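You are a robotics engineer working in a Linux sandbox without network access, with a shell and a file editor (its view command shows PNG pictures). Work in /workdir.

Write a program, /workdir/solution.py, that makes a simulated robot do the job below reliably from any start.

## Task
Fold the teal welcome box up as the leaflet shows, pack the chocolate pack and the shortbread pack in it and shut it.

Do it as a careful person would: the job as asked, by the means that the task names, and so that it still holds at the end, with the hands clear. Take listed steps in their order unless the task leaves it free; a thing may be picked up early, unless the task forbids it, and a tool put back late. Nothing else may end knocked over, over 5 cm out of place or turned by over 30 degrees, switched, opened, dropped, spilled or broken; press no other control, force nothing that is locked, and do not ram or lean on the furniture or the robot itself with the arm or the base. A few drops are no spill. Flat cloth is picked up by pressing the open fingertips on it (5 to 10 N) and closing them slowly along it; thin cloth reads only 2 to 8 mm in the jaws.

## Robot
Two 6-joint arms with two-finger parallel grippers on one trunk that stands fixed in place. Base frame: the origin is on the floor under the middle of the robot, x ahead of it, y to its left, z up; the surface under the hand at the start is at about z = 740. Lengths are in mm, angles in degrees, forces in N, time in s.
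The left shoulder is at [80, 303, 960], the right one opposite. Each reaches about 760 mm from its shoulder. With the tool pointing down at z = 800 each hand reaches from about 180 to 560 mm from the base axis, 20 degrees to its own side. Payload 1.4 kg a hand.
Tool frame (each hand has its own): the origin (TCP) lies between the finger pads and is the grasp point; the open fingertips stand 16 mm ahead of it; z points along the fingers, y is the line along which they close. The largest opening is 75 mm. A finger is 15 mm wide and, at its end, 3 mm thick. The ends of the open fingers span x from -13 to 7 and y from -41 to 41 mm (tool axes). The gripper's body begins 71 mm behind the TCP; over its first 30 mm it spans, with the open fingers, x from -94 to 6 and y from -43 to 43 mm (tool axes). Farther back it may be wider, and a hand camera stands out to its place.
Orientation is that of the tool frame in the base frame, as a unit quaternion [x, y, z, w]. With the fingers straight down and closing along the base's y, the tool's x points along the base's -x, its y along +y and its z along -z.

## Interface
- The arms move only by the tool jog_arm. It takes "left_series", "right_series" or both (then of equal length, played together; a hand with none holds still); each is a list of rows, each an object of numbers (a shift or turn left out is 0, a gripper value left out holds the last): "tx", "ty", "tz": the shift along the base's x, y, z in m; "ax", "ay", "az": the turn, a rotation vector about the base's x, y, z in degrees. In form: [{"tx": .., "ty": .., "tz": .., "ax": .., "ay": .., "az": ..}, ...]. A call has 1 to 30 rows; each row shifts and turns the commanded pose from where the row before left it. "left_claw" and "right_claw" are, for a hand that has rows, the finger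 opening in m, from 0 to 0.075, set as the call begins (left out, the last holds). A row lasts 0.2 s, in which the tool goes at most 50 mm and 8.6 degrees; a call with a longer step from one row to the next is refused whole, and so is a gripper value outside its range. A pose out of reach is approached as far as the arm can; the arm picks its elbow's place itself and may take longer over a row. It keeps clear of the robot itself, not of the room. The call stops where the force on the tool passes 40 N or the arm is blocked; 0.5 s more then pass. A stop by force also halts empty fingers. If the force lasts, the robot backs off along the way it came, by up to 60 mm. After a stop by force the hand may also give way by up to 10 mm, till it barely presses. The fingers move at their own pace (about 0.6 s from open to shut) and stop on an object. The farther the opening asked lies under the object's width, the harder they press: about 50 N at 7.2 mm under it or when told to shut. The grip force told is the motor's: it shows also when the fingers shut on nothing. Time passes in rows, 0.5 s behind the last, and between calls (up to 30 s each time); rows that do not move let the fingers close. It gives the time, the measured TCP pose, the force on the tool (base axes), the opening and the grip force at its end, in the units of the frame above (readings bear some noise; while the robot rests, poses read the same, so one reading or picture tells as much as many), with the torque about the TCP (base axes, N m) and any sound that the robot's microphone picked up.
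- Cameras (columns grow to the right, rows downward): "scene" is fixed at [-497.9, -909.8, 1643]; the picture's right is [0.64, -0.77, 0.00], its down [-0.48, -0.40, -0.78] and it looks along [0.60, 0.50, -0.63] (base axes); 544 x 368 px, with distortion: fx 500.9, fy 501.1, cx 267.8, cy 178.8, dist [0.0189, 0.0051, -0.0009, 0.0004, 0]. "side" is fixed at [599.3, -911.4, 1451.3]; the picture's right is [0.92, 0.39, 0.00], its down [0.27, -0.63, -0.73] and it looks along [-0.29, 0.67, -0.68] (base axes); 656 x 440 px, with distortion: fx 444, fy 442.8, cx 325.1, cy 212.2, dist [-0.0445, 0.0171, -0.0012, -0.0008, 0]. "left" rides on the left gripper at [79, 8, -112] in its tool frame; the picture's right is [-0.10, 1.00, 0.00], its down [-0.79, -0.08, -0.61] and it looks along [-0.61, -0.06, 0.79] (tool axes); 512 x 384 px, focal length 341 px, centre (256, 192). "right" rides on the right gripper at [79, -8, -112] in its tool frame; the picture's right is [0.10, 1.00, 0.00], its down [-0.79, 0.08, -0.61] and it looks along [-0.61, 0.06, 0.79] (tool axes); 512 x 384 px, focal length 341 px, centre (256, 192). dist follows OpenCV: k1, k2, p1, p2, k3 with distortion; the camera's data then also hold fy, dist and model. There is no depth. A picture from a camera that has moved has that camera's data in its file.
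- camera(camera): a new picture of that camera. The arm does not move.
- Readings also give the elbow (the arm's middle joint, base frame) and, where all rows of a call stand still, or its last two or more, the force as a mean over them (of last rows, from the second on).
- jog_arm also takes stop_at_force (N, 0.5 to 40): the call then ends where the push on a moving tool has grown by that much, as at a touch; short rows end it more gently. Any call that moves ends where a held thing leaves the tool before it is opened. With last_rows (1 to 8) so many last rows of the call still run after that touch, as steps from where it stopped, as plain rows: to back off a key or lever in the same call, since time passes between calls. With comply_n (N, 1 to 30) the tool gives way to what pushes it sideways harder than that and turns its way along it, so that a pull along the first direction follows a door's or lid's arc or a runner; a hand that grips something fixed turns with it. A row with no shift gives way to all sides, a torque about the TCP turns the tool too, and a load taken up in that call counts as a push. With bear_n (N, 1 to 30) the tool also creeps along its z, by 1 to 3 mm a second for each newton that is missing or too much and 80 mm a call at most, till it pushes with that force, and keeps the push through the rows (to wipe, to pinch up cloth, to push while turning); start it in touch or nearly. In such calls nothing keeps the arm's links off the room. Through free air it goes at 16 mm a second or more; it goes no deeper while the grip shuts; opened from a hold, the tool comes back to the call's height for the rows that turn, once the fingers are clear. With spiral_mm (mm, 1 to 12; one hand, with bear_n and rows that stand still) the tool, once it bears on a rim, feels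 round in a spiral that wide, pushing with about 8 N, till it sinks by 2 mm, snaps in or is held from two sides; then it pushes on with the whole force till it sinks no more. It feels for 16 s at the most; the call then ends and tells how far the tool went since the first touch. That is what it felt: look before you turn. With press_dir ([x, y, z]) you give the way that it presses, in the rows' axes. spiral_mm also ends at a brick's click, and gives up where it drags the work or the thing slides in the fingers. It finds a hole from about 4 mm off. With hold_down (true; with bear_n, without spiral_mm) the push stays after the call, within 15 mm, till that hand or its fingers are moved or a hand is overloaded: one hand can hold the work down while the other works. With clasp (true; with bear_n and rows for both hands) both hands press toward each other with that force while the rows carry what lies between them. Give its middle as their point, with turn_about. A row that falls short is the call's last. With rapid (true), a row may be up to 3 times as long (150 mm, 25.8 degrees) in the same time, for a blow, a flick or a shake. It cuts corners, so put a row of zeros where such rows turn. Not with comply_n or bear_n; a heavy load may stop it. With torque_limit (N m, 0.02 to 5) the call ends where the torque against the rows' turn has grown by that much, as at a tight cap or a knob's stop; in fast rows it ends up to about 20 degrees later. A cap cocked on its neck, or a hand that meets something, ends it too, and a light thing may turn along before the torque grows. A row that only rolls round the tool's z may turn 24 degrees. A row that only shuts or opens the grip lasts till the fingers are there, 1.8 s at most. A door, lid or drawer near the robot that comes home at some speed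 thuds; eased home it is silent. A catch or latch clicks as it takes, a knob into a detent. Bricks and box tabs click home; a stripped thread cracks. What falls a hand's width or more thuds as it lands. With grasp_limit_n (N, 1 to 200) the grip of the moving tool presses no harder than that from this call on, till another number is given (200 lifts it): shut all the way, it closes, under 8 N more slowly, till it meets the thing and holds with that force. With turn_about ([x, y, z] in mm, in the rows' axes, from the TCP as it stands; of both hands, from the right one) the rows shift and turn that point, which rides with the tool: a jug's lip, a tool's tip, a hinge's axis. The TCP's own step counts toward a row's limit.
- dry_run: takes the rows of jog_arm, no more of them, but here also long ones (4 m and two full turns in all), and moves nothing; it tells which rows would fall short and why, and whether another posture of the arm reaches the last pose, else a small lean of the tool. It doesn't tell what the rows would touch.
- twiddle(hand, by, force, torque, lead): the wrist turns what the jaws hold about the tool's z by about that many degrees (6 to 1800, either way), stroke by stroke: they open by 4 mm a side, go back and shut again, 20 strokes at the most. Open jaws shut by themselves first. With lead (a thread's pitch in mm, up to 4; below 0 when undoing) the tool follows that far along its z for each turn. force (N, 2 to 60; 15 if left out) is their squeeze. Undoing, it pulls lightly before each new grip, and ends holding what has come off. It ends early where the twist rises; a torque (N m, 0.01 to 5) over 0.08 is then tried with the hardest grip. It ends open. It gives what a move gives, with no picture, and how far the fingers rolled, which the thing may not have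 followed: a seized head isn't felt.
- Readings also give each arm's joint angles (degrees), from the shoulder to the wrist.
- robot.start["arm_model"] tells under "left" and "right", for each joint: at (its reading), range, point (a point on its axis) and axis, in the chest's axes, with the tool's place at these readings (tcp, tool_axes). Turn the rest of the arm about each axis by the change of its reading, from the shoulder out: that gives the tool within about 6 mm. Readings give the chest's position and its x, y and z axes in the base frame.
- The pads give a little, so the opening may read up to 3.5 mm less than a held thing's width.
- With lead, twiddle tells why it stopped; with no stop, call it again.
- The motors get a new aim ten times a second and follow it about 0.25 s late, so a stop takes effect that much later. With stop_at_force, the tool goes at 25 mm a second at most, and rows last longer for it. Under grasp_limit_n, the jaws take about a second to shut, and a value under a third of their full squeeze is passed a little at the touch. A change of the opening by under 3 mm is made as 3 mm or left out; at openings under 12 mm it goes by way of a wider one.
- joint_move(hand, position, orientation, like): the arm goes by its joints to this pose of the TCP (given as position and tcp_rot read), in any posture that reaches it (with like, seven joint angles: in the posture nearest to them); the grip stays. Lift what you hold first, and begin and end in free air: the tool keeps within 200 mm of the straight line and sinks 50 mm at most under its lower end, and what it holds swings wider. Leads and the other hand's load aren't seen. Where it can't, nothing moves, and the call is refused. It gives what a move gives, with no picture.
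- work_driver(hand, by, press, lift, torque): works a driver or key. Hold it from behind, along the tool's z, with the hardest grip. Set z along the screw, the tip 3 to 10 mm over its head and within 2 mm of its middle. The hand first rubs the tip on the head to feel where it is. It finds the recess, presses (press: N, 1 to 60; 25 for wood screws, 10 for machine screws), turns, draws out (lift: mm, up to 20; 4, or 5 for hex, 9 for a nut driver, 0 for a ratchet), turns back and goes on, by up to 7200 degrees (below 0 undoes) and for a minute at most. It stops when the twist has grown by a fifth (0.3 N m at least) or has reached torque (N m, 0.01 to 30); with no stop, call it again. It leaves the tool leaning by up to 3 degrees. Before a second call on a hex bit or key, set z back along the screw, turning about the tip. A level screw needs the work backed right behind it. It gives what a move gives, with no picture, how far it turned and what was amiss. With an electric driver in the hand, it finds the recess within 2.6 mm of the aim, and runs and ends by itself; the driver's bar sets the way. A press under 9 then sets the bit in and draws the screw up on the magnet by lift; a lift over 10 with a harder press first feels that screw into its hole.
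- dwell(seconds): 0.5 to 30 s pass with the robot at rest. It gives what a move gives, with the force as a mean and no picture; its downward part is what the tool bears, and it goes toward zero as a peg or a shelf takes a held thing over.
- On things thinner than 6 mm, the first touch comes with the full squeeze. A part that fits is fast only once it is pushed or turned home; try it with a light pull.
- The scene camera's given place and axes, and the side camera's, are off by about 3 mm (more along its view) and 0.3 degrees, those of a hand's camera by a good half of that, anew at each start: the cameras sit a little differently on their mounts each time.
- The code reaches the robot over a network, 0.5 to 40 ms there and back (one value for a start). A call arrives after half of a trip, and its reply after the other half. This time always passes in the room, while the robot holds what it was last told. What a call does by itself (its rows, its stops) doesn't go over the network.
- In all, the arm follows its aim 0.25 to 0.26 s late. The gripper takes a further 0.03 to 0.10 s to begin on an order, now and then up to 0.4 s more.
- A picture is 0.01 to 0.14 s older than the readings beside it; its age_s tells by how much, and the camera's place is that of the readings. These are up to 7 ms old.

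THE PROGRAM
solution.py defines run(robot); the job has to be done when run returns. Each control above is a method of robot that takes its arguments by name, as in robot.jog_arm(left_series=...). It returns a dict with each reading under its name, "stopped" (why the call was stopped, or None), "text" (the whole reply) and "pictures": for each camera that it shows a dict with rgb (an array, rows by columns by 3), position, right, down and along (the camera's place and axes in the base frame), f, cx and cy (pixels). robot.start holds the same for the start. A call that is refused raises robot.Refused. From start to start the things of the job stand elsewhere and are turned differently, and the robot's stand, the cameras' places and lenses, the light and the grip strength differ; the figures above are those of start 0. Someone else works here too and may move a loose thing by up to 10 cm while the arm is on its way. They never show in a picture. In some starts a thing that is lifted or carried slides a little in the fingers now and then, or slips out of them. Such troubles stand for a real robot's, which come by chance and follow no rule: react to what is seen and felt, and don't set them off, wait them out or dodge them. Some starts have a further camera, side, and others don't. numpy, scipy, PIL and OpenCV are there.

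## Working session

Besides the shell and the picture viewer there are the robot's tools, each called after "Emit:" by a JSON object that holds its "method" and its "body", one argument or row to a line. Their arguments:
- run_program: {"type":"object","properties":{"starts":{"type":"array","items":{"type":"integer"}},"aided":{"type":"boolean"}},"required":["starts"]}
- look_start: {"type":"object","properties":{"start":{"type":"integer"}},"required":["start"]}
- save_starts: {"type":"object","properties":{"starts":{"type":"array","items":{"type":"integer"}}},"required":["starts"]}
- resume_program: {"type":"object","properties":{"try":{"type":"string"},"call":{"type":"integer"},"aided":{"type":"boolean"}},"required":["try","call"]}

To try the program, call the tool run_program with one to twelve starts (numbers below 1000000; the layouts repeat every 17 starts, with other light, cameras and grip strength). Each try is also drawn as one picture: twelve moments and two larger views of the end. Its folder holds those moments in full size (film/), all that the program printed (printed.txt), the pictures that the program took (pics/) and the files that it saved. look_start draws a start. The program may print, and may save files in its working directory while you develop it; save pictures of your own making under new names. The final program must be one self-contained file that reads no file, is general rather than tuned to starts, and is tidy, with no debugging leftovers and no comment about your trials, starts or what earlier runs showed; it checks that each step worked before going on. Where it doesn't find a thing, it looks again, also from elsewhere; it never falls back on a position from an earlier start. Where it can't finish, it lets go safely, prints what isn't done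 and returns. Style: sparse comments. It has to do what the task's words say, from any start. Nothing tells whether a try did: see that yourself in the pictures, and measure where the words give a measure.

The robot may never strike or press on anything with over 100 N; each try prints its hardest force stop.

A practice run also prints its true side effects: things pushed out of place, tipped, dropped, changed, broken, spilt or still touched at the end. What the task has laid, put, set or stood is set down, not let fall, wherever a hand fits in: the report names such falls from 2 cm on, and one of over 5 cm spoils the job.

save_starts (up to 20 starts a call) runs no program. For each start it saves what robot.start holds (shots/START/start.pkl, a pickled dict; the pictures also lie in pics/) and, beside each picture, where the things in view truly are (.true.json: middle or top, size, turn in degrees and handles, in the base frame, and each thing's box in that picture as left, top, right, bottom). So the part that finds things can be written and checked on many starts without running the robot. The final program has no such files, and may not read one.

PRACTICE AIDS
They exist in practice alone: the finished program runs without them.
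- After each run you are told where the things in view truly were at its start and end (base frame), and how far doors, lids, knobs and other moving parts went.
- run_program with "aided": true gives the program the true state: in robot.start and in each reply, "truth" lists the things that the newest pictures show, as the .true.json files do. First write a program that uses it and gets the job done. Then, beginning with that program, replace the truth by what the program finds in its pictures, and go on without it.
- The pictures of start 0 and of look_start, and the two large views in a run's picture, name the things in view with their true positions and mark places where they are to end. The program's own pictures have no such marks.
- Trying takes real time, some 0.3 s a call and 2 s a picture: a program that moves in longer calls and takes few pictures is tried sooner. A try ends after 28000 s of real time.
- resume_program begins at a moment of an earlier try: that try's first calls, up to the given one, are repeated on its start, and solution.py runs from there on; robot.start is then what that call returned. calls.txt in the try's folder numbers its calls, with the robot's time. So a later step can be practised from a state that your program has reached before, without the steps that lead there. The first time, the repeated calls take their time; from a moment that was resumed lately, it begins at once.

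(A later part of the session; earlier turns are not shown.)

```bash
cd /workdir/dev && ./G 078_start7 150 '^look| nip|bear|short|sight|took|carried| closed| shut | stage|  roll| roll [0-9]+ in' | tail -n +5 | cut -c1-140
```

```text
99 drag [(('left', -60, 10, 180), (-45.0), -9, 1), (('right', -60, 10, 180), (306.0), -9, 1)] 308,-10 y-153 
116 drag [(('left', 60, 10, 180), (-158.0), -11, 1), (('right', -60, 10, 180), (304.0), -9, 1)] 349,-26 y-173 
133 bend the side- ('right', 1, -25, 0, 48, 10) None 1 363,-25 y-178 
157 held in -14.9 -3.3 out 33.9 13.3 w 48.6 g 0.0 F 18 365,-24 y-178 
 seen side- 3 true 3 in 2
== checkpoint 163 call 163 t 282.3
163 bend the side- ('right', 1, -25, 0, 48, 10) None 1 364,-25 y-178 
189 held in -9.0 -2.9 out 33.9 19.8 w 45.6 g 0.0 F 16 361,-25 y-178 
 seen side- 10 true 10 in 2
== checkpoint 195 call 195 t 320.0
195 bend the side- ('right', 1, -12, 35, 48, 10) None 0.9 356,-26 y-177 
 ! 222 jog_arm stopped in row 1 (right hand): the arm was blocked
222 TROUBLE stopped in row 1 (right hand): the arm was blocked 355,-26 y-177 side-=52
 seen side- 25 true 25 in 2
229 drag [(('left', 60, 10, 180), (-158.0), -11, 1), (('right', 60, 10, 180), (303.0), -7, 1)] 354,-26 y-177 
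245 take hold of the side- ('right', 1, -30, 35, {'side-': 140}) None 0.85 363,-23 y-179 
 seen side- 83 true 82 in 2
== checkpoint 258 call 258 t 446.7
258 move the box ('right', 1, -45, 30, {'place': array([428. , -20. , 3.1])}) None 0.92 367,-20 y-180 
266 bend the side+ ('right', -1, 35, 0, 40, 10) None 1 425,-20 y180 
289 held in -11.4 -0.7 out 32.1 26.6 w 48.4 g 0.0 F 22 428,-20 y180 
 seen side+ 15 true 15 in 2
== checkpoint 295 call 295 t 496.8
295 bend the side+ ('right', -1, 35, 0, 40, 10) None 1 428,-20 y180 
319 held in -8.3 -0.7 out 32.1 25.0 w 44.9 g 0.6 F 21 432,-20 y180 
 seen side+ 25 true 24 in 2
== checkpoint 325 call 325 t 535.2
325 take hold of the side+ ('left', 1, -45, 0, {'side+': 130}) None 0.99 432,-20 y180 
 seen side+ 75 true 75 in 4
== checkpoint 340 call 340 t 583.8
340 move the box ('left', 1, 0, 0, {'place': array([395. , -20. , 3.1])}) None 1 432,-25 y180 
348 turn the front ear+ ('left', 1, (90.0), 117, {'front ear+': 60}) ('right', -60, 20, 180) 0.65 392,-24 y-180 
 seen front ear+ 33 true 33 in 2
== checkpoint 363 call 363 t 641.8
363 turn the front ear+ ('left', -1, (75.0), 117, {'front ear+': 142}) ('right', 60, 20, 180) 1 392,-24 y-180 
 seen front ear+ 84 true 84 in 2
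== checkpoint 378 call 378 t 685.2
378 turn the front ear- ('left', -1, (-60.0), -117, {'front ear-': 132}) ('right', 60, 20, 180) 0.98 392,-24 y-180 
 seen front ear- 77 true 78 in 2
== checkpoint 393 call 393 t 728.1
393 turn the back ear+ ('right', 1, (-75.0), 117, {'back ear+': 142}) ('left', -60, 40, 180) 0.27 392,-24 y-180 
 seen back ear+ 83 true 83 in 2
== checkpoint 408 call 408 t 771.5
408 turn the back ear- ('right', 1, (75.0), -117, {'back ear-': 142}) ('left', 0, 20, 270) 0.7 393,-23 y-179 
 seen back ear- 83 true 84 in 2
== checkpoint 423 call 423 t 818.1
423 bend the top ('left', -1, 25, 0, 48, 10) None 0.71 393,-23 y-179 
450 held in -7.3 -3.7 out 36.0 27.8 w 50.5 g 0.1 F 21 393,-23 y-179 
 seen top 9 true 9 in 2
== checkpoint 456 call 456 t 859.3
456 bend the top ('left', -1, 25, 0, 48, 10) None 0.7 393,-23 y-179 
486 held in -5.6 -4.0 out 32.0 28.0 w 46.3 g 0.1 F 19 393,-25 y-179 
 seen top 15 true 16 in 2
== checkpoint 492 call 492 t 900.7
492 bend the top ('left', -1, 25, 0, 48, 10) None 0.71 393,-25 y-179 
523 held in -4.5 -4.6 out 29.8 32.5 w 47.5 g 4.0 F 21 393,-25 y-179 
 seen top 32 true 26 in 2
== checkpoint 529 call 529 t 945.9
529 raise the front ('left', -1, 45, 0, {'top': 77}) ('right', 60, 40, 180) 0.47 390,-20 y-178 
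 seen front 49 true 48 in 2
== checkpoint 551 call 551 t 1010.0
551 roll the inner wall in ('left', -1, 0, 28) ('right', 60, 20, 180) 1 390,-15 y-179 
558 over [ 0.4 -95.3 76.7] 390,-15 y-179 fear-=80 front=58 top=50
559 over [ -0.8 -77. 75.4] 390,-15 y-179 fear-=84 front=69 top=54
560 over [ -0.7 -60.2 71. ] 390,-15 y-179 fear+=94 fear-=90 front=80 top=56
561 over [ -0.7 -44.5 63. ] 390,-15 y-179 side+=77 side-=80 fear+=112 fear-=108 front=93 inner=11
579 clamp 47 tip [ 2.1 -75.5 39.5] w 47.3 0.0 390,-12 y-179 fear+=107 inner=37
580 clamp 40 tip [ 3. -70.5 39.4] w 40.2 0.0 390,-12 y-179 
581 clamp 33 tip [ 3.1 -69.3 39.2] w 35.4 11.9 390,-12 y-179 top=72 inner=41
582 clamp 27 tip [ 4.3 -72.9 26. ] w 25.3 3.1 390,-12 y-179 fear+=92 top=96 inner=48
 ! 583 jog_arm stopped in row 2 (left hand): the held thing left the tool
583 clamp 21 tip [ 4.2 -75.2 23.7] w 20.2 4.2 390,-12 y-179 top=98 inner=58
585 clamp 15 tip [ 4.2 -76.6 22.9] w 18.1 25.3 390,-12 y-179 side+=90 fear+=90 top=94 inner=66
586 clamp 10 tip [ 3.5 -78.7 23.1] w 14.8 33.5 390,-12 y-179 top=79 inner=88
587 squeeze tip [ 4.3 -79.9 22.9] w 10.5 37.0 390,-13 y-179 top=69 inner=106
589 open tip [ 6.6 -83.8 9.5] w 22.8 0.0 390,-13 y-179 top=74
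592 off tip [ 2.9 -81.1 126.7] w 22.8 390,-13 y-179 top=76 inner=103
 seen front 89 true 90 in 2
== checkpoint 594 call 594 t 1072.8
594 press the front wall home ('left', -1, 0) None 1 390,-13 y-179 
 ! 601 jog_arm heard: click, click
601 press 5 tip [ 0.8 -78.7 50.3] w 59.9 [ 1.7 -3.6 9. ] heard: click, click 390,-13 y-179 top=81 inner=98
602 press 10 tip [ 0.8 -78.5 49.6] w 59.8 [ 2.3 -2.4 14. ] heard: click, click 390,-13 y-179 
603 press 15 tip [ 1.2 -78.7 48.6] w 59.8 [ 0.5 -1.5 17.7] heard: click, click 390,-12 y-179 
== checkpoint 607 call 607 t 1096.9
607 move the box ('left', -1, 0, 0, {'place': array([400. , 10. , 3.1])}) None 1 390,-12 y-179 
615 roll the tray over ('right', -1, 30, 0, {'roll': 70}) None 1 396,7 y-180 
 seen back 28 true 28 in 2
== checkpoint 627 call 627 t 1156.2
627 take hold of the flap ('right', 1, -30, 0, {'back': 50, 'flap': (0.0)}) ('left', -1, 0, 0, {}) 0.75 398,11 y180 
 seen back 36 true 36 in 2
 seen flap 61 true 63 in 2
== checkpoint 653 call 653 t 1233.5
653 move the box ('left', -1, 0, 0, {'place': array([420. , 20. , 3.3])}) None 1 397,13 y180 
662 turn the wing+ ('right', -1, 45, 222, {'wing+': 110}) ('left', -1, 0, 0, {}) 0.75 420,18 y-173 
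 seen back 34 true 37 in 2
 seen wing+ 63 true 63 in 2
== checkpoint 683 call 683 t 1299.9
683 move the box ('left', -1, 0, 0, {'place': array([400. , 30. , 2.8])}) None 1 418,19 y-173 
692 turn the wing- ('right', 1, -60, 222, {'wing-': 110}) ('left', -1, 0, 0, {}) 0.67 394,29 y163 
 seen back 34 true 36 in 2
 seen wing- 63 true 64 in 2
== checkpoint 713 call 713 t 1365.4
713 lay the lid down (0, 10) ('left', -1, 30, 0, {}) 1 394,31 y162 
 seen back 3 true 2 in 2
== checkpoint 727 call 727 t 1403.6
727 move the box ('left', -1, 0, 0, {'place': array([400. , 10. , 3.1])}) None 1 393,31 y162 
736 bend the wing- ('right', 1, 12, 222, 36, 34) None 1 398,7 y176 
756 over 147 in -34.6 -7.9 out -19.4 3.1 w 15.8 g 0.1 F 17 398,7 y176 z746 t3 lid=0 wing-=147
758 over 158 in -33.8 -8.0 out -22.0 0.6 w 11.6 g 0.2 F 16 398,7 y176 z746 t3 wing-=156
 seen wing- 92 true 93 in 2
== checkpoint 768 call 768 t 1471.7
768 bend the wing+ ('right', -1, -12, 222, 24, 34) None 1 397,8 y175 
788 over 147 in -25.9 -7.1 out -6.0 2.4 w 19.0 g 3.2 F 21 397,8 y175 z747 t4 wing+=118
 seen wing+ 70 true 70 in 6
== checkpoint 801 call 801 t 1522.2
801 bend the wing+ ('right', -1, 12, 205, 30, 34) None 1 397,8 y175 
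821 over 147 in -28.2 -7.3 out -9.9 3.5 w 18.2 g 0.1 F 21 397,7 y175 z748 t4 wing+=136
823 over 158 in -26.4 -7.4 out -12.7 0.8 w 13.0 g 0.1 F 22 397,7 y175 z748 t4 wing+=148
 seen wing+ 88 true 89 in 2
== checkpoint 833 call 833 t 1569.8
833 move the box ('left', -1, 0, 0, {'place': array([400. , 10. , 3.1])}) None 1 397,8 y175 
842 take hold of the flap ('right', 1, -30, 0, {'back': 50, 'flap': (61.7)}) ('left', -1, 30, 0, {}) 1 396,8 y-180 
 seen back 9 true 6 in 2
 seen flap 58 true 59 in 2
== checkpoint 865 call 865 t 1636.0
865 take hold of the flap ('right', 1, -30, 0, {'back': 50, 'flap': (58.4)}) ('left', -1, 30, 0, {}) 1 396,10 y-180 
 seen back 9 true 10 in 2
 seen flap 57 true 58 in 2
== checkpoint 889 call 889 t 1686.1
889 take hold of the flap ('right', 1, -30, 0, {'back': 50, 'flap': (56.8)}) ('left', -1, 30, 0, {}) 1 396,13 y-180 
 seen back 10 true 10 in 2
 seen flap 56 true 56 in 2
== checkpoint 913 call 913 t 1737.8
913 take hold of the flap ('right', 1, -30, 0, {'back': 50, 'flap': (55.7)}) ('left', -1, 30, 0, {}) 1 395,18 y-180 
 seen back 9 true 10 in 2
 seen flap 56 true 57 in 2
== checkpoint 937 call 937 t 1788.4
937 take hold of the flap ('right', 1, -30, 0, {'back': 50, 'flap': (56.4)}) ('left', -1, 30, 0, {}) 1 398,20 y180 
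 seen back 9 true 10 in 2
 seen flap 56 true 57 in 2
== checkpoint 961 call 961 t 1840.4
961 LOOP back 399,24 y180 
cpu 144 calls 961 time 1840.4
```

```bash
cd /workdir/dev && ./G 078_start7 150 '^look' | sed -n '/^842 take/,/checkpoint 865/p;/^627 take/,/checkpoint 653/p' | cut -c1-140; ./G 078_start7 150 '^look' | sed -n '/^133 bend/,/^222 TROUBLE/p' | cut -c1-110
```

```text
627 take hold of the flap ('right', 1, -30, 0, {'back': 50, 'flap': (0.0)}) ('left', -1, 0, 0, {}) 0.75 398,11 y180 
631 shut tip [ 4.9 -79.1 25.8] w 9.0 27.8 398,12 y-180 
637 shut tip [ -6.1 275.3 116.1] w 2.0 55.0 398,9 y179 flap=16
638 stage 1 tip [ -5.7 232.1 169.5] w 2.0 398,9 y179 bear+=86 lid=2 flap=1
639 stage 2 tip [ -6.3 89.4 225.7] w 2.0 398,8 y179 back=84 lid=7
641 stage 3 tip [ -4.4 232.5 171.4] w 2.0 397,7 y179 lid=1
642 stage 4 tip [ -6.9 229.3 138. ] w 2.0 398,6 y180 back=36 flap=107
644 stage 5 tip [ -5. 232.4 157.3] w 2.0 397,6 y179 flap=65
 seen back 36 true 36 in 2
 seen flap 61 true 63 in 2
== checkpoint 653 call 653 t 1233.5
842 take hold of the flap ('right', 1, -30, 0, {'back': 50, 'flap': (61.7)}) ('left', -1, 30, 0, {}) 1 396,8 y-180 
845 shut tip [ -6.6 -79.8 28.6] w 8.7 49.8 396,9 y-180 
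851 shut tip [ -6.2 294.6 33.7] w 2.1 54.7 400,5 y-179 flap=60
852 stage 1 tip [ -9.4 198.1 181.5] w 2.1 401,5 y-178 bear+=86 lid=6 flap=56
853 stage 2 tip [ -5.7 159.5 200. ] w 2.1 401,4 y-178 
855 stage 3 tip [ -4.6 200.9 181. ] w 2.1 400,4 y-179 flap=57
856 stage 4 tip [ -4.8 242.6 145.8] w 2.1 399,3 y-179 bear+=84 lid=4
 seen back 9 true 6 in 2
 seen flap 58 true 59 in 2
== checkpoint 865 call 865 t 1636.0
133 bend the side- ('right', 1, -25, 0, 48, 10) None 1 363,-25 y-178 
138 bear -5.0 in -14.3 2.5 out 50.8 -3.4 w 62.3 g 0.0 F 13 363,-25 y-178 
139 bear -5.0 in -18.1 0.4 out 47.0 -6.2 w 62.4 g 0.3 F 18 363,-25 y-178 
140 bear -5.0 in -18.4 0.1 out 46.6 -6.6 w 62.4 g 1.2 F 19 363,-25 y-178 
141 bear -5.0 in -13.5 1.4 out 48.7 -4.9 w 59.5 g 0.3 F 18 363,-25 y-178 
142 bear -4.2 in -18.4 -0.4 out 46.7 -6.6 w 62.4 g 0.2 F 21 363,-25 y-178 
143 bear -4.2 in -13.9 0.5 out 48.5 -4.9 w 59.6 g 0.5 F 17 363,-25 y-178 
144 bear -3.4 in -18.8 -1.0 out 46.7 -6.6 w 62.7 g 0.1 F 20 363,-25 y-178 
145 bear -3.4 in -13.2 -0.0 out 48.4 -4.7 w 58.8 g 0.8 F 18 363,-25 y-178 
146 bear -2.6 in -18.1 -2.0 out 46.7 -6.5 w 61.9 g 0.3 F 21 363,-25 y-178 
147 bear -2.6 in -13.2 -0.9 out 48.5 -5.0 w 58.9 g 0.0 F 17 363,-25 y-178 
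148 bear -1.8 in -18.5 -2.4 out 46.5 -6.5 w 62.2 g 1.3 F 19 363,-25 y-178 
149 bear -1.8 in -14.8 -1.2 out 47.7 -4.7 w 59.6 g 2.6 F 16 364,-24 y-178 
150 bear -1.0 in -16.8 -3.1 out 45.5 -6.5 w 59.4 g 0.9 F 20 364,-24 y-178 
151 bear -1.0 in -14.2 -1.5 out 45.7 -4.7 w 57.0 g 2.8 F 17 365,-24 y-178 
152 bear -0.2 in -16.2 -3.1 out 43.5 -6.3 w 56.8 g 2.8 F 21 365,-24 y-178 
153 bear -0.2 in -12.8 -1.6 out 45.4 -4.2 w 55.2 g 12.3 F 17 364,-24 y-178 
154 roll 16 in -15.5 -3.3 out 40.0 10.6 w 54.3 g 8.7 F 19 364,-24 y-178 side-=20
155 roll 20 in -15.7 -3.3 out 36.7 14.2 w 52.2 g 0.0 F 19 364,-24 y-178 side-=3
156 closed in -14.9 -3.3 out 34.0 13.2 w 48.6 g 0.2 F 19 365,-24 y-178 
157 held in -14.9 -3.3 out 33.9 13.3 w 48.6 g 0.0 F 18 365,-24 y-178 
 seen side- 3 true 3 in 2
== checkpoint 163 call 163 t 282.3
163 bend the side- ('right', 1, -25, 0, 48, 10) None 1 364,-25 y-178 
167 bear -5.0 in -12.9 3.4 out 51.8 -2.1 w 61.9 g 0.0 F 13 364,-25 y-178 
168 bear -5.0 in -17.0 1.0 out 47.9 -5.2 w 62.2 g 0.2 F 19 364,-25 y-178 
169 bear -5.0 in -17.2 0.7 out 47.7 -5.6 w 62.2 g 0.7 F 20 364,-25 y-178 
170 bear -5.0 in -12.2 2.4 out 49.7 -3.6 w 59.2 g 0.4 F 17 364,-25 y-178 
171 bear -4.2 in -17.3 0.8 out 47.6 -5.4 w 62.2 g 0.3 F 20 364,-25 y-178 
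172 bear -4.2 in -12.8 1.8 out 49.4 -3.6 w 59.4 g 0.5 F 17 364,-25 y-178 
173 bear -3.4 in -17.7 -0.0 out 47.5 -5.4 w 62.4 g 0.2 F 20 364,-25 y-178 
174 bear -3.4 in -12.9 1.1 out 49.5 -3.5 w 59.5 g 0.8 F 16 364,-25 y-178 
175 bear -2.6 in -17.8 -1.1 out 47.7 -5.5 w 62.6 g 0.0 F 20 364,-25 y-178 
176 bear -2.6 in -12.1 0.1 out 49.4 -3.7 w 58.7 g 0.7 F 17 365,-24 y-178 
177 bear -1.8 in -17.4 -1.6 out 47.2 -5.5 w 61.7 g 0.5 F 21 364,-24 y-178 
178 bear -1.8 in -13.8 -0.3 out 48.6 -3.6 w 59.5 g 3.7 F 18 365,-24 y-178 
179 bear -1.0 in -15.7 -2.1 out 45.4 -5.2 w 58.2 g 0.0 F 21 365,-24 y-178 
180 bear -1.0 in -13.1 -0.4 out 46.6 -3.6 w 56.8 g 7.8 F 18 366,-24 y-178 
181 bear -0.2 in -14.7 -2.5 out 44.8 -5.2 w 56.6 g 6.5 F 23 366,-24 y-178 
182 bear -0.2 in -11.0 -0.9 out 46.6 -3.3 w 54.7 g 11.6 F 19 366,-24 y-178 
183 roll 16 in -14.0 -2.6 out 41.2 11.0 w 53.9 g 7.3 F 19 366,-24 y-178 side-=23
184 roll 20 in -14.4 -3.0 out 39.4 14.6 w 53.6 g 5.6 F 18 366,-24 y-178 side-=28
185 roll 24 in -14.3 -3.0 out 37.7 18.3 w 53.2 g 3.4 F 19 366,-24 y-178 side-=33
186 closed in -12.1 -3.0 out 37.3 18.1 w 50.7 g 3.1 F 17 364,-24 y-178 
187 roll 28 in -12.2 -3.2 out 35.4 21.0 w 50.5 g 2.0 F 18 364,-24 y-178 side-=35
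188 closed in -9.1 -2.9 out 33.9 19.7 w 45.6 g 0.1 F 15 361,-25 y-178 side-=10
189 held in -9.0 -2.9 out 33.9 19.8 w 45.6 g 0.0 F 16 361,-25 y-178 
 seen side- 10 true 10 in 2
== checkpoint 195 call 195 t 320.0
195 bend the side- ('right', 1, -12, 35, 48, 10) None 0.9 356,-26 y-177 
199 bear -5.0 in -14.7 4.3 out 50.0 -1.8 w 62.0 g 0.0 F 13 356,-26 y-177 
200 bear -5.0 in -18.6 2.1 out 46.2 -4.8 w 62.2 g 0.1 F 19 356,-26 y-177 
201 bear -5.0 in -19.2 1.3 out 45.6 -5.6 w 62.2 g 0.6 F 23 356,-26 y-177 
202 bear -5.0 in -13.6 2.3 out 47.3 -4.0 w 58.2 g 0.9 F 20 356,-26 y-177 
203 bear -4.2 in -18.4 0.5 out 45.8 -5.8 w 61.5 g 0.4 F 23 356,-26 y-177 
204 bear -4.2 in -13.9 1.0 out 47.4 -4.2 w 58.5 g 0.1 F 20 356,-26 y-177 
205 bear -3.4 in -18.9 -0.0 out 45.5 -5.2 w 61.6 g 0.5 F 22 356,-26 y-177 
206 bear -3.4 in -14.1 0.5 out 47.5 -3.9 w 58.8 g 1.0 F 20 356,-26 y-177 
207 bear -2.6 in -19.4 -1.7 out 45.4 -5.8 w 62.0 g 0.7 F 22 356,-26 y-177 
208 bear -2.6 in -15.0 -0.5 out 46.6 -3.9 w 58.7 g 3.5 F 20 358,-26 y-177 
209 bear -1.8 in -17.2 -2.1 out 44.2 -5.5 w 58.5 g 2.8 F 23 358,-26 y-177 
210 bear -1.8 in -15.1 -1.5 out 44.4 -4.8 w 56.6 g 6.5 F 21 359,-25 y-177 
211 bear -1.0 in -16.0 -2.7 out 43.6 -5.2 w 56.6 g 5.6 F 25 359,-25 y-177 
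212 bear -1.0 in -13.3 -1.4 out 44.5 -4.2 w 54.9 g 13.1 F 23 359,-25 y-177 
213 roll 16 in -15.8 -2.8 out 38.9 11.5 w 53.6 g 6.1 F 21 359,-25 y-177 side-=32
214 roll 20 in -15.8 -2.8 out 37.3 15.4 w 53.1 g 3.4 F 20 359,-25 y-177 side-=37
215 closed in -13.6 -2.9 out 36.0 14.7 w 49.6 g 1.8 F 18 356,-26 y-177 side-=33
216 roll 24 in -13.6 -2.9 out 34.3 18.0 w 49.3 g 1.5 F 19 356,-26 y-177 side-=37
217 closed in -11.6 -3.0 out 34.4 17.7 w 47.5 g 6.1 F 18 356,-26 y-177 
218 roll 28 in -11.7 -3.0 out 32.4 20.6 w 47.0 g 4.5 F 17 356,-26 y-177 side-=41
219 roll 32 in -11.8 -3.5 out 30.5 23.0 w 46.9 g 3.4 F 17 356,-26 y-177 side-=45
220 closed in -9.9 -2.7 out 29.9 22.8 w 44.2 g 7.8 F 15 355,-26 y-177 
221 roll 36 in -10.1 -3.0 out 28.0 25.1 w 44.4 g 7.9 F 16 355,-26 y-177 side-=48
 ! 222 jog_arm stopped in row 1 (right hand): the arm was blocked
222 TROUBLE stopped in row 1 (right hand): the arm was blocked 355,-26 y-177 side-=52
```

```bash
cd /workdir/dev && for s in 13 10; do echo "== $s"; ./G 078_start$s 150 '^look| nip|bear|short|sight|took|carried| closed| shut | stage|  roll| roll [0-9]+ in|checkpoint' | tail -n +5 | cut -c1-130; done
```

```text
== 13
100 drag [(('left', 60, 10, 180), (-158.0), -11, 1), (('right', 60, 10, 180), (303.0), -11, 1)] 381,-52 y179 
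114 bend the side- ('right', 1, -12, 35, 48, 10) None 0.9 376,-29 y179 
138 held in -15.8 -3.9 out 33.2 21.7 w 52.3 g 0.0 F 19 373,-29 y179 
 seen side- 12 true 12 in 4
145 bend the side- ('right', 1, -12, 35, 48, 10) None 1 372,-30 y179 
 ! 170 jog_arm stopped in row 1 (right hand): the arm was blocked (hand on something outside)
170 TROUBLE stopped in row 1 (right hand): the arm was blocked (hand on something outside) 368,-30 y180 
 ! 171 joint_move stopped (right hand): the held thing left the tool
171 withdraw stopped (right hand): the held thing left the tool 368,-30 y180 
 seen side- 27 true 28 in 2
181 take hold of the side- ('right', 1, -30, 35, {'side-': 140}) None 1 368,-30 y180 
 seen side- 82 true 82 in 2
193 move the box ('right', 1, -45, 30, {'place': array([428. , -20. , 3.1])}) None 0.83 372,-29 y180 
201 bend the side+ ('right', -1, 35, 0, 40, 10) None 1 428,-18 y-180 
225 held in -11.2 -2.1 out 33.4 24.9 w 49.1 g 0.1 F 20 427,-18 y-180 
 seen side+ 15 true 14 in 2
231 bend the side+ ('right', -1, 35, 0, 40, 10) None 1 427,-18 y-180 
257 held in -7.9 -2.5 out 31.1 25.2 w 44.9 g 0.1 F 20 429,-18 y-180 
 seen side+ 26 true 26 in 2
263 take hold of the side+ ('left', 1, -45, 0, {'side+': 130}) None 1 429,-18 y-180 
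 seen side+ 75 true 75 in 2
277 move the box ('left', 1, 0, 0, {'place': array([395. , -20. , 3.1])}) None 1 429,-26 y180 
285 turn the front ear+ ('left', 1, (90.0), 117, {'front ear+': 60}) ('right', 60, 20, 180) 0.88 396,-20 y-179 
 seen front ear+ 32 true 32 in 2
300 turn the front ear+ ('left', -1, (75.0), 117, {'front ear+': 142}) ('right', 60, 20, 180) 1 395,-20 y-179 
 seen front ear+ 81 true 82 in 2
315 turn the front ear- ('left', -1, (-60.0), -117, {'front ear-': 132}) ('right', 60, 20, 180) 0.81 395,-20 y-179 
 seen front ear- 76 true 78 in 2
330 turn the back ear+ ('right', 1, (-60.0), 117, {'back ear+': 142}) ('left', -30, 40, 270) 0.33 395,-20 y-179 
 seen back ear+ 84 true 84 in 2
345 turn the back ear- ('right', 1, (75.0), -117, {'back ear-': 142}) ('left', 30, 40, 270) 0.6 397,-19 y-178 
 seen back ear- 83 true 84 in 2
360 bend the top ('left', -1, 25, 0, 48, 10) None 0.74 396,-19 y-178 
393 held in -7.4 -1.7 out 39.7 30.4 w 54.0 g 0.0 F 22 397,-17 y-178 
 seen top 5 true 2 in 2
399 bend the top ('left', -1, 25, 0, 48, 10) None 0.75 397,-17 y-178 
434 held in -5.9 -2.2 out 27.8 34.5 w 46.8 g 6.6 F 22 397,-23 y-178 top=13 inner=47
 seen top 27 true 6 in 2
440 raise the front ('left', -1, 45, 0, {'top': 77}) ('right', 60, 40, 180) 0.44 396,-23 y-178 
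 seen front 44 true 48 in 6
466 move the box ('left', 1, 0, 0, {'place': array([428. , -20. , 3.1])}) None 1 387,-27 y-179 
474 bend the side+ ('right', -1, 35, 0, 36, 32) None 1 426,-20 y-179 
 seen side+ 75 true 75 in 2
501 move the box ('left', 1, 0, 0, {'place': array([395. , -20. , 3.1])}) None 1 438,-22 y179 
512 roll the inner wall in ('left', -1, 0, 28) ('right', 60, 20, 180) 1 397,-20 y-180 
519 over [ -3.2 -100.7 74.5] 397,-20 y-180 fear-=80 front=60 inner=43
520 over [ -1.3 -81. 77.1] 397,-20 y-180 fear+=84 fear-=85 front=74 inner=45
521 over [ -1.4 -61.8 72.8] 397,-20 y-180 side-=76 fear+=90 fear-=89 front=88 top=9 inner=48
522 over [ -1.4 -54.4 67.4] 397,-20 y-180 fear+=96 fear-=93 front=91 inner=58
535 clamp 47 tip [ 1.4 -72.5 32. ] w 47.6 1.1 397,-20 y-180 side+=84 side-=84 inner=110
536 clamp 40 tip [ 1.8 -68.2 31. ] w 39.6 1.5 397,-19 y-180 
537 clamp 33 tip [ 2.3 -64.9 30.2] w 32.8 1.2 397,-19 y-180 inner=112
538 clamp 27 tip [ 2.9 -65.1 29.5] w 28.7 9.8 397,-19 y-180 inner=116
539 clamp 21 tip [ 1.4 -69.6 29.5] w 22.9 13.6 397,-19 y-180 side+=86 side-=86 top=28 inner=118
540 clamp 15 tip [ 3.1 -70.2 29.1] w 16.5 10.3 397,-19 y-180 top=34 inner=124
541 clamp 10 tip [ 2.4 -72.6 27.7] w 12.3 15.2 397,-19 y-180 top=45
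542 squeeze tip [ 2.8 -73.8 26.7] w 8.8 27.3 397,-19 y-180 side+=88 side-=88 top=55
544 open tip [ 2.5 -72.6 27.4] w 22.6 0.0 397,-19 y-180 top=49 inner=111
546 off tip [ 7.9 -75.9 129.3] w 22.5 396,-19 y-180 side+=75 fear+=82 fear-=82 front=52 top=31 inner=72
 seen front 49 true 52 in 2
548 roll the inner wall in ('left', -1, 0, 28) ('right', 60, 20, 180) 1 396,-19 y-180 
555 over [ -8.8 -62.8 55.3] 396,-19 y-180 side+=82 fear+=120 fear-=96 front=80
556 over [ -8.4 -60.2 55.1] 396,-19 y-180 fear+=122 fear-=99 front=82
557 over [ -3.4 -44.3 54.7] 396,-19 y-180 side+=85 fear+=119 fear-=88 top=33
558 over [ 5.2 -41.7 53.8] 396,-19 y-180 side+=78 fear+=89 fear-=86 front=71 top=30 inner=69
564 clamp 47 tip [ 6.6 -78.5 14.3] w 47.2 1.1 396,-19 y-180 
565 clamp 40 tip [ 5. -81.8 14.3] w 44.2 29.6 396,-19 y-180 front=65 top=23 inner=74
566 clamp 33 tip [ 5.4 -81.9 14.5] w 43.8 49.3 396,-19 y-180 
567 clamp 27 tip [ 7.1 -79.3 14.1] w 43.7 47.9 396,-19 y-180 
568 clamp 21 tip [ 7.1 -80.3 13.8] w 43.6 48.0 396,-19 y-180 fear+=81
569 clamp 15 tip [ 6.5 -82.1 13.3] w 43.6 47.6 396,-19 y-180 
570 clamp 10 tip [ 6. -83.7 12.7] w 43.6 46.9 396,-19 y-180 front=62
571 squeeze tip [ 6. -83.9 12.6] w 43.6 47.5 396,-19 y-180 
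573 open tip [ 5.9 -84.2 9.4] w 57.5 0.3 396,-19 y-180 fear-=81 front=53 top=25 inner=72
575 off tip [ 4.4 -80. 127.6] w 57.5 396,-19 y-180 
 seen front 51 true 52 in 2
577 roll the inner wall in ('left', -1, 0, 28) ('right', 60, 20, 180) 1 396,-19 y-180 
584 over [ -6.1 -56.3 56.1] 396,-19 y-180 side+=80 fear+=116 fear-=100 front=79 top=30
585 over [ -6.6 -54.7 55.4] 396,-19 y-180 side+=82 fear+=120 fear-=104 front=81
586 over [ -3.3 -44.7 56.8] 396,-19 y-180 fear+=115 fear-=87 front=78
587 over [ 5.2 -41.7 53.7] 396,-19 y-180 side+=78 fear+=90 fear-=86 front=71 inner=69
593 clamp 47 tip [ 7.5 -80.9 14.5] w 47.2 1.1 396,-19 y-180 
594 clamp 40 tip [ 8. -81.5 14.1] w 43.8 25.0 396,-19 y-180 front=62 top=26 inner=72
595 clamp 33 tip [ 6.3 -84.4 14. ] w 43.2 47.6 396,-19 y-180 
596 clamp 27 tip [ 8.1 -81.5 14.2] w 43.2 48.1 396,-19 y-180 top=24
597 clamp 21 tip [ 8.2 -81.8 13.8] w 43.2 47.2 396,-19 y-180 inner=74
598 clamp 15 tip [ 8.2 -84. 13.1] w 43.0 47.1 396,-19 y-180 
599 clamp 10 tip [ 7.7 -85.6 12.8] w 42.9 45.7 396,-19 y-180 front=60 top=26
600 squeeze tip [ 7.9 -86. 12.5] w 42.6 45.5 396,-19 y-180 fear+=80
602 open tip [ 5.7 -84.3 8.7] w 56.6 0.4 396,-19 y-180 fear-=80 front=52 inner=72
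604 off tip [ 2.4 -80.8 128.1] w 56.6 396,-19 y-180 
 seen front 95 true 52 in 4
608 press the front wall home ('left', -1, 0) None 1 396,-19 y-180 
621 press 5 tip [ -0.5 -76.5 65. ] w 59.4 [-8.5 6.2 8.9] 396,-19 y-180 side-=80 fear+=82 fear-=78 front=47 top=31 inner=78
622 press 10 tip [ -0.7 -76.1 63.7] w 59.4 [-6.5 4.3 12.8] 396,-19 y-180 
623 press 15 tip [ -0.3 -74.7 62.7] w 59.4 [-5.2 3.7 18.1] 396,-19 y-180 side+=77 fear+=84
624 press 20 tip [ -0.4 -69.7 59.8] w 59.3 [-3.7 0.5 21.6] 396,-19 y-180 fear+=93 fear-=87 front=53 inner=80
 ! 625 jog_arm stopped in row 1 (left hand): the force on the tool passed its limit at 40 N 
625 TROUBLE stopped in row 1 (left hand): the force on the tool passed its limit at 40 N  396,-19 y-180 side+=90 side-=90 fear+=10
632 press the front wall home ('left', -1, 0) None 0.98 402,-19 y179 
640 press 5 tip [ 1.8 -77.1 65.4] w 59.5 [-8.2 7.1 9.8] 399,-16 y180 side+=77 fear+=80 front=49 inner=76
641 press 10 tip [ 2.4 -76.6 64.2] w 59.4 [-3. 2. 13.8] 399,-16 y180 
642 press 15 tip [ 2.5 -76.6 63.3] w 59.4 [-4.7 4. 17.9] 399,-16 y180 
643 press 20 tip [ 2.9 -76.4 61.8] w 59.4 [-3. 1.8 23.4] 399,-16 y180 inner=79
644 press 24 tip [ 3.3 -76.2 60.7] w 59.4 [-0.7 0.8 27.3] 399,-16 y180 side+=79 fear+=81 fear-=80
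 ! 645 dwell stopped (left hand): the force on the tool passed its limit at 40 N 
645 TROUBLE stopped (left hand): the force on the tool passed its limit at 40 N  399,-16 y180 side+=91 side-=91 fear+=88 fear-=88 
652 press the front wall home ('left', -1, 0) None 1 395,-16 y-180 
662 press 5 tip [ 0. -75.7 63.6] w 60.1 [-7.5 5.9 9.7] 396,-15 y-180 fear-=79 front=45 inner=79
663 press 10 tip [ 0.1 -75.5 62.9] w 60.1 [-4.1 4. 12.6] 396,-15 y-180 fear+=84
664 press 15 tip [ 0.1 -75.9 61.6] w 60.1 [-5. 4. 18.6] 396,-15 y-180 
 ! 665 jog_arm stopped in row 2 (left hand): the force on the tool passed its limit at 40 N 
665 TROUBLE stopped in row 2 (left hand): the force on the tool passed its limit at 40 N  396,-15 y-180 side+=89 side-=91 fear+=94
END stopped in row 2 (left hand): the force on the tool passed its limit at 40 N 
cpu 84 calls 665 time 1209.3
== 10
114 held in -15.2 -4.1 out 33.5 20.9 w 51.7 g 0.0 F 16 366,-28 y180 
 seen side- 12 true 13 in 2
119 bend the side- ('right', 1, -12, 35, 48, 10) None 1 363,-29 y180 
154 held in -12.7 -3.7 out 19.4 30.6 w 44.0 g 11.8 F 16 358,-30 y180 
 seen side- 32 true 33 in 4
162 drag [(('left', 60, 10, 180), (-158.0), -11, 1), (('right', 60, 10, 180), (303.0), -11, 1)] 357,-30 y180 
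178 take hold of the side- ('right', 1, -30, 35, {'side-': 140}) None 1 365,-26 y180 
 seen side- 82 true 82 in 2
191 move the box ('left', -1, 45, -30, {'place': array([428. , -20. , 3.1])}) None 1 371,-24 y180 
200 bend the side+ ('left', 1, -25, -35, 40, 10) None 1 429,-28 y180 
219 held in -5.7 -3.8 out 40.4 19.4 w 48.6 g 0.0 F 18 431,-28 y179 
 seen side+ 11 true 11 in 2
225 bend the side+ ('left', 1, -25, -35, 40, 10) None 1 430,-28 y179 
250 held in -6.8 -5.2 out 31.5 25.6 w 46.2 g 2.6 F 20 431,-27 y180 
 seen side+ 28 true 28 in 2
256 take hold of the side+ ('left', 1, -30, -35, {'side+': 130}) None 1 430,-26 y180 
 seen side+ 72 true 76 in 2
268 bend the side+ ('right', -1, 35, 0, 36, 32) None 1 432,-31 y180 
290 over 148 in -25.2 -2.9 out -10.6 8.4 w 15.4 g 3.6 F 20 432,-32 y180 
 seen side+ 80 true 80 in 2
299 move the box ('left', 1, 0, 0, {'place': array([395. , -20. , 3.1])}) None 1 432,-32 y180 
308 turn the front ear+ ('left', -1, (60.0), 117, {'front ear+': 142}) ('right', 60, 40, 180) 0.0 401,-26 y179 
 seen front ear+ 83 true 83 in 2
323 turn the front ear- ('left', -1, (-60.0), -117, {'front ear-': 132}) ('right', 60, 20, 180) 0.8 404,-27 y179 
 seen front ear- 76 true 78 in 2
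338 turn the back ear+ ('right', 1, (-60.0), 117, {'back ear+': 142}) ('left', -30, 40, 270) 0.37 404,-27 y178 
 seen back ear+ 84 true 84 in 2
353 turn the back ear- ('right', 1, (75.0), -117, {'back ear-': 142}) ('left', 0, 40, 270) 0.67 405,-26 y179 
 seen back ear- 84 true 84 in 2
368 bend the top ('left', -1, 25, 0, 48, 10) None 0.65 406,-27 y179 
400 held in -6.5 -5.1 out 33.3 27.7 w 48.6 g 0.0 F 20 405,-28 y179 
 seen top 8 true 8 in 2
406 bend the top ('left', -1, 25, 0, 48, 10) None 0.65 405,-26 y179 
 ! 434 jog_arm stopped in row 1 (left hand): the held thing left the tool
434 TROUBLE stopped in row 1 (left hand): the held thing left the tool 404,-26 y179 top=15 inner=3
 seen top 15 true 14 in 2
441 bend the top ('left', -1, 25, 0, 48, 10) None 0.72 404,-29 y179 
 ! 475 jog_arm stopped in row 1 (left hand): the held thing left the tool
475 TROUBLE stopped in row 1 (left hand): the held thing left the tool 404,-34 y179 top=37 inner=37
 seen top 26 true 14 in 2
482 raise the front ('left', -1, 45, 0, {'top': 77}) ('right', 60, 40, 180) 0.56 404,-34 y179 
 seen front 44 true 50 in 2
504 roll the inner wall in ('left', -1, 0, 28) ('right', 60, 20, 180) 1 400,-32 y179 
511 over [ -1.2 -96.6 76.4] 400,-32 y179 fear-=81 front=62 top=35
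512 over [ -0.8 -80.7 75.7] 400,-32 y179 fear-=84 front=72 top=37
513 over [ -1.4 -62.5 70.7] 400,-32 y179 fear+=90 fear-=92 front=85 top=40 inner=21
514 over [ -0.5 -51.2 62.9] 400,-32 y179 fear+=101 fear-=102 front=92 top=42 inner=28
527 clamp 47 tip [ 9.1 -84.3 4.4] w 47.3 1.3 399,-31 y179 
528 clamp 40 tip [ 10.6 -78.9 6.4] w 40.7 1.5 399,-30 y179 inner=62
529 clamp 33 tip [ 10.6 -76.4 8.1] w 32.8 1.2 399,-30 y179 z744 t1 inner=63
530 clamp 27 tip [ 10.5 -73.9 12.2] w 27.1 1.2 399,-30 y179 z747 t3 lid=2
 ! 531 jog_arm stopped in row 2 (left hand): the held thing left the tool
531 clamp 21 tip [ 9.5 -75.2 14.4] w 21.3 2.3 400,-30 y179 z743 t1 top=76 inner=88
 ! 533 jog_arm stopped in row 2 (left hand): the held thing left the tool
533 clamp 15 tip [ 2.9 -80.2 13.9] w 14.7 0.1 402,-31 y178 top=70 inner=108 lid=0
535 clamp 10 tip [ 3.9 -79.8 12.5] w 10.3 5.0 402,-31 y178 
536 squeeze tip [ 4. -79.9 12.4] w 8.6 33.3 401,-31 y178 front=90
538 open tip [ 8.8 -82.9 8.8] w 22.7 0.1 401,-31 y178 
541 off tip [ 2.3 -78.7 127.4] w 22.7 401,-31 y178 side+=84 fear+=84 fear-=83 front=53 top=51 inner=62
 seen front 54 true 53 in 6
547 roll the inner wall in ('left', -1, 0, 28) ('right', 60, 20, 180) 1 401,-31 y178 
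554 over [ -4.4 -69.4 47.9] 401,-31 y178 side+=90 fear+=93 fear-=89 front=65 top=55 inner=65
555 over [ -3.6 -68.6 47.8] 401,-31 y178 
556 over [ 0.9 -49.9 48. ] 401,-31 y178 side+=86 side-=86 fear+=89 fear-=86 top=52 inner=62
557 over [ 3. -47.9 55. ] 401,-31 y178 side-=84 fear+=87 front=67 top=50 inner=60
563 clamp 47 tip [ 7.9 -81.5 22.1] w 48.0 5.1 401,-31 y178 front=62 top=46
564 clamp 40 tip [ 8.5 -84.4 21. ] w 45.1 34.8 401,-31 y178 top=27 inner=83
565 clamp 33 tip [ 8.2 -83.9 20.9] w 44.9 56.4 401,-31 y178 
566 clamp 27 tip [ 8.1 -83.7 20.8] w 44.9 57.6 401,-31 y178 fear+=85
567 clamp 21 tip [ 7.3 -83.9 20.7] w 44.9 57.1 401,-31 y178 
568 clamp 15 tip [ 7.1 -84.4 20.7] w 44.9 56.9 401,-31 y178 
569 clamp 10 tip [ 7.1 -84.8 20.7] w 44.9 56.5 401,-31 y178 inner=84
570 squeeze tip [ 7.2 -85.1 20.5] w 44.9 56.0 401,-31 y178 
572 open tip [ 7.8 -86.7 7.3] w 59.0 0.1 401,-31 y178 side+=81 fear+=84 fear-=82 front=53 top=41 inner=64
574 off tip [ 2.1 -82.6 125.5] w 59.0 401,-32 y178 
 seen front 49 true 53 in 4
578 roll the inner wall in ('left', -1, 0, 28) ('right', 60, 20, 180) 1 401,-32 y178 
585 over [ -2.8 -69.3 47.3] 401,-32 y178 side+=91 side-=90 fear+=100 fear-=94 front=66 top=54 inner=66
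586 over [ -3. -68.8 47.5] 401,-32 y178 fear+=98 fear-=93
587 over [ 0.5 -52.7 50. ] 401,-32 y178 side+=86 side-=86 fear+=90 fear-=86 front=62 top=51 inner=62
588 over [ 1. -50.7 59.1] 401,-32 y178 side+=84 side-=84 fear+=87 front=65 top=49 inner=60
594 clamp 47 tip [ 8.7 -91.4 8.7] w 47.1 0.1 401,-32 y178 
595 clamp 40 tip [ 8.2 -92.4 7.9] w 43.3 28.0 401,-32 y178 top=38 inner=71
596 clamp 33 tip [ 9.1 -92.3 8.9] w 42.9 55.8 401,-32 y178 top=35
597 clamp 27 tip [ 8.9 -91.6 8.9] w 42.9 56.5 401,-32 y178 
598 clamp 21 tip [ 9.1 -90.9 9.6] w 42.9 55.7 401,-32 y178 front=56
599 clamp 15 tip [ 8.4 -91.3 8.4] w 42.9 55.5 401,-32 y178 front=54
600 clamp 10 tip [ 8. -92.1 8.4] w 42.9 55.9 401,-32 y178 
601 squeeze tip [ 8. -92.4 8.3] w 42.9 55.1 401,-32 y178 
603 open tip [ 7.6 -90.5 5.1] w 56.8 0.0 401,-32 y178 top=41 inner=64
605 off tip [ 0.8 -85. 124.3] w 56.8 401,-32 y178 
 seen front 53 true 53 in 10
615 roll the inner wall in ('left', -1, 0, 28) ('right', 60, 20, 180) 1 401,-32 y178 
622 over [ -6.4 -74.9 48.1] 401,-32 y178 side-=90 fear+=93 fear-=88 front=64 top=55
623 over [ -6.2 -74.2 48.2] 401,-32 y178 side+=90
624 over [ 0.2 -51.6 49.1] 401,-32 y178 side+=86 side-=86 fear+=89 fear-=86 top=50 inner=62
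625 over [ 2.3 -48.4 56.3] 401,-32 y178 front=68 top=48
631 clamp 47 tip [ 7.7 -89.8 18.4] w 47.3 1.5 401,-32 y178 front=54 top=45 inner=63
632 clamp 40 tip [ 9.4 -92.2 9.3] w 43.6 27.6 401,-32 y178 fear+=81 top=37 inner=71
633 clamp 33 tip [ 10. -91.6 10.1] w 43.1 56.3 401,-32 y178 side-=82 top=35
634 clamp 27 tip [ 10. -91.3 10.3] w 43.1 56.8 401,-32 y178 
635 clamp 21 tip [ 9.3 -91.1 10. ] w 43.1 56.4 401,-32 y178 
636 clamp 15 tip [ 8.8 -91.4 10.3] w 43.1 56.3 401,-32 y178 
637 clamp 10 tip [ 8.7 -92.4 9.7] w 43.1 55.5 401,-32 y178 fear-=81
638 squeeze tip [ 8.7 -92.5 9.6] w 43.1 55.6 401,-32 y178 
640 open tip [ 7.6 -91.4 4.8] w 57.0 0.0 401,-32 y178 front=53 top=41 inner=64
642 off tip [ -0.3 -86. 126.5] w 57.0 401,-32 y178 
 seen front 48 true 53 in 10
652 roll the inner wall in ('left', -1, 0, 28) ('right', 60, 20, 180) 1 401,-32 y178 
659 over [ -3.8 -72.9 48.2] 401,-32 y178 side+=90 side-=90 fear+=90 fear-=88 front=60 top=53 inner=68
660 over [ -3.3 -72.2 48.3] 401,-32 y178 
661 over [ -0.8 -53. 49.8] 401,-32 y178 side+=86 side-=86 fear+=88 fear-=86 front=61 top=51 inner=62
662 over [ -0.9 -50.7 59.7] 401,-32 y178 side+=84 side-=84 front=65 top=49 inner=60
668 clamp 47 tip [ 6.9 -92.1 7.7] w 47.1 0.1 401,-32 y178 
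669 clamp 40 tip [ 7.2 -91.7 8. ] w 43.1 23.0 401,-32 y178 top=38 inner=69
670 clamp 33 tip [ 7.7 -91.2 8.7] w 42.9 56.0 401,-32 y178 top=35 inner=72
671 clamp 27 tip [ 7.8 -90.1 8.9] w 42.7 55.4 401,-32 y178 front=56
672 clamp 21 tip [ 7.4 -89.6 8.9] w 42.7 54.9 401,-32 y178 top=33
673 clamp 15 tip [ 7. -90.1 8.7] w 42.7 55.8 401,-32 y178 
674 clamp 10 tip [ 6.6 -92.9 7.3] w 42.7 54.8 401,-32 y178 front=52 top=37
675 squeeze tip [ 6.5 -93. 7.2] w 42.7 54.7 401,-32 y178 
677 open tip [ 6.2 -91.8 4.4] w 56.5 0.1 401,-32 y178 top=41 inner=64
679 off tip [ -2.4 -84.2 126.2] w 56.5 401,-32 y178 
 seen front 50 true 53 in 6
685 roll the inner wall in ('left', -1, 0, 28) ('right', 60, 20, 180) 1 401,-32 y178 
692 over [ -6. -75.8 47.3] 401,-32 y178 side+=85 side-=90 fear+=94 fear-=89 front=65 top=54 inner=66
693 over [ -6.1 -74.9 47.9] 401,-32 y178 
694 over [ -0.7 -53.4 48.3] 401,-32 y178 side-=86 fear+=89 fear-=86 top=51 inner=62
695 over [ -0.4 -50.9 56.4] 401,-32 y178 front=70 top=48 inner=60
701 clamp 47 tip [ 9.4 -87.5 16.7] w 48.2 5.8 401,-32 y178 top=41 inner=67
702 clamp 40 tip [ 10.2 -89.5 16.1] w 46.0 48.5 401,-32 y178 top=29 inner=80
703 clamp 33 tip [ 10. -89.3 16.2] w 46.0 48.8 401,-32 y178 
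704 clamp 27 tip [ 9.8 -89. 16.2] w 46.0 48.8 401,-32 y178 
705 clamp 21 tip [ 9.9 -88.9 16.2] w 46.0 48.6 401,-32 y178 
706 clamp 15 tip [ 9.3 -89.1 16. ] w 46.0 49.1 401,-32 y178 
707 clamp 10 tip [ 9.2 -89.4 15.9] w 46.0 48.8 401,-32 y178 
708 squeeze tip [ 9.1 -89.7 15.9] w 46.0 48.0 401,-32 y178 
710 open tip [ 8.3 -89.3 5.1] w 59.8 0.1 401,-32 y178 side+=81 fear-=82 front=53 top=41 inner=64
712 off tip [ -0.1 -84.6 125.7] w 59.8 401,-32 y178 
 seen front 53 true 53 in 6
718 roll the inner wall in ('left', -1, 0, 28) ('right', 60, 20, 180) 1 401,-32 y178 
725 over [ -4.2 -79.2 48. ] 400,-32 y178 side+=85 side-=90 fear+=93 fear-=88 front=62 top=56
726 over [ -4.1 -78.3 48.5] 400,-32 y178 
727 over [ -1. -51. 50.1] 400,-32 y178 side+=88 side-=88 fear+=95 front=67 top=53
728 over [ 0.7 -49.4 57. ] 400,-32 y178 side+=84 side-=84 fear+=87 fear-=86 top=49 inner=60
 ! 734 jog_arm stopped in row 2 (left hand): the held thing left the tool
734 clamp 47 tip [ 12.2 -90.7 4.8] w 46.9 0.1 400,-32 y178 side-=82 front=53 top=46 inner=63
736 clamp 40 tip [ 11.9 -90.1 5.1] w 43.3 22.9 400,-32 y178 front=56 top=36 inner=72
737 clamp 33 tip [ 12.1 -89. 6. ] w 42.9 55.8 401,-32 y178 front=57 top=32 inner=74
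738 clamp 27 tip [ 11.9 -87.4 6.6] w 42.9 55.7 401,-32 y178 front=60 top=30
739 clamp 21 tip [ 11.9 -87.5 6.7] w 42.9 55.9 401,-32 y178 
740 clamp 15 tip [ 11.9 -88.7 6.4] w 42.9 55.7 401,-32 y178 
741 clamp 10 tip [ 11.7 -91.4 4.8] w 42.9 55.4 401,-32 y178 fear-=81 front=54 top=35
742 squeeze tip [ 11.7 -91.5 4.7] w 42.9 55.6 401,-32 y178 
744 open tip [ 11. -86.8 2.9] w 56.8 0.1 401,-32 y178 top=41 inner=64
747 off tip [ 2.2 -80.5 125.3] w 56.8 402,-33 y177 
 seen front 87 true 53 in 10
757 press the front wall home ('left', -1, 0) None 1 402,-33 y177 
764 press 5 tip [ -0. -77.5 57.6] w 59.6 [ 2.1 -3.3 13.9] 402,-33 y177 front=52 top=45
765 press 10 tip [ 0.1 -77.5 56.3] w 59.6 [ 0. -1.4 15.9] 402,-33 y177 
766 press 15 tip [ 0.7 -76.5 54.5] w 59.6 [-0.8 0.1 20.5] 402,-33 y177 top=43 inner=67
 ! 767 jog_arm stopped in row 2 (left hand): the force on the tool passed its limit at 40 N 
767 TROUBLE stopped in row 2 (left hand): the force on the tool passed its limit at 40 N  402,-31 y178 side+=91 side-=90 fear+=88 
END stopped in row 2 (left hand): the force on the tool passed its limit at 40 N 
cpu 100 calls 767 time 1353.7
```

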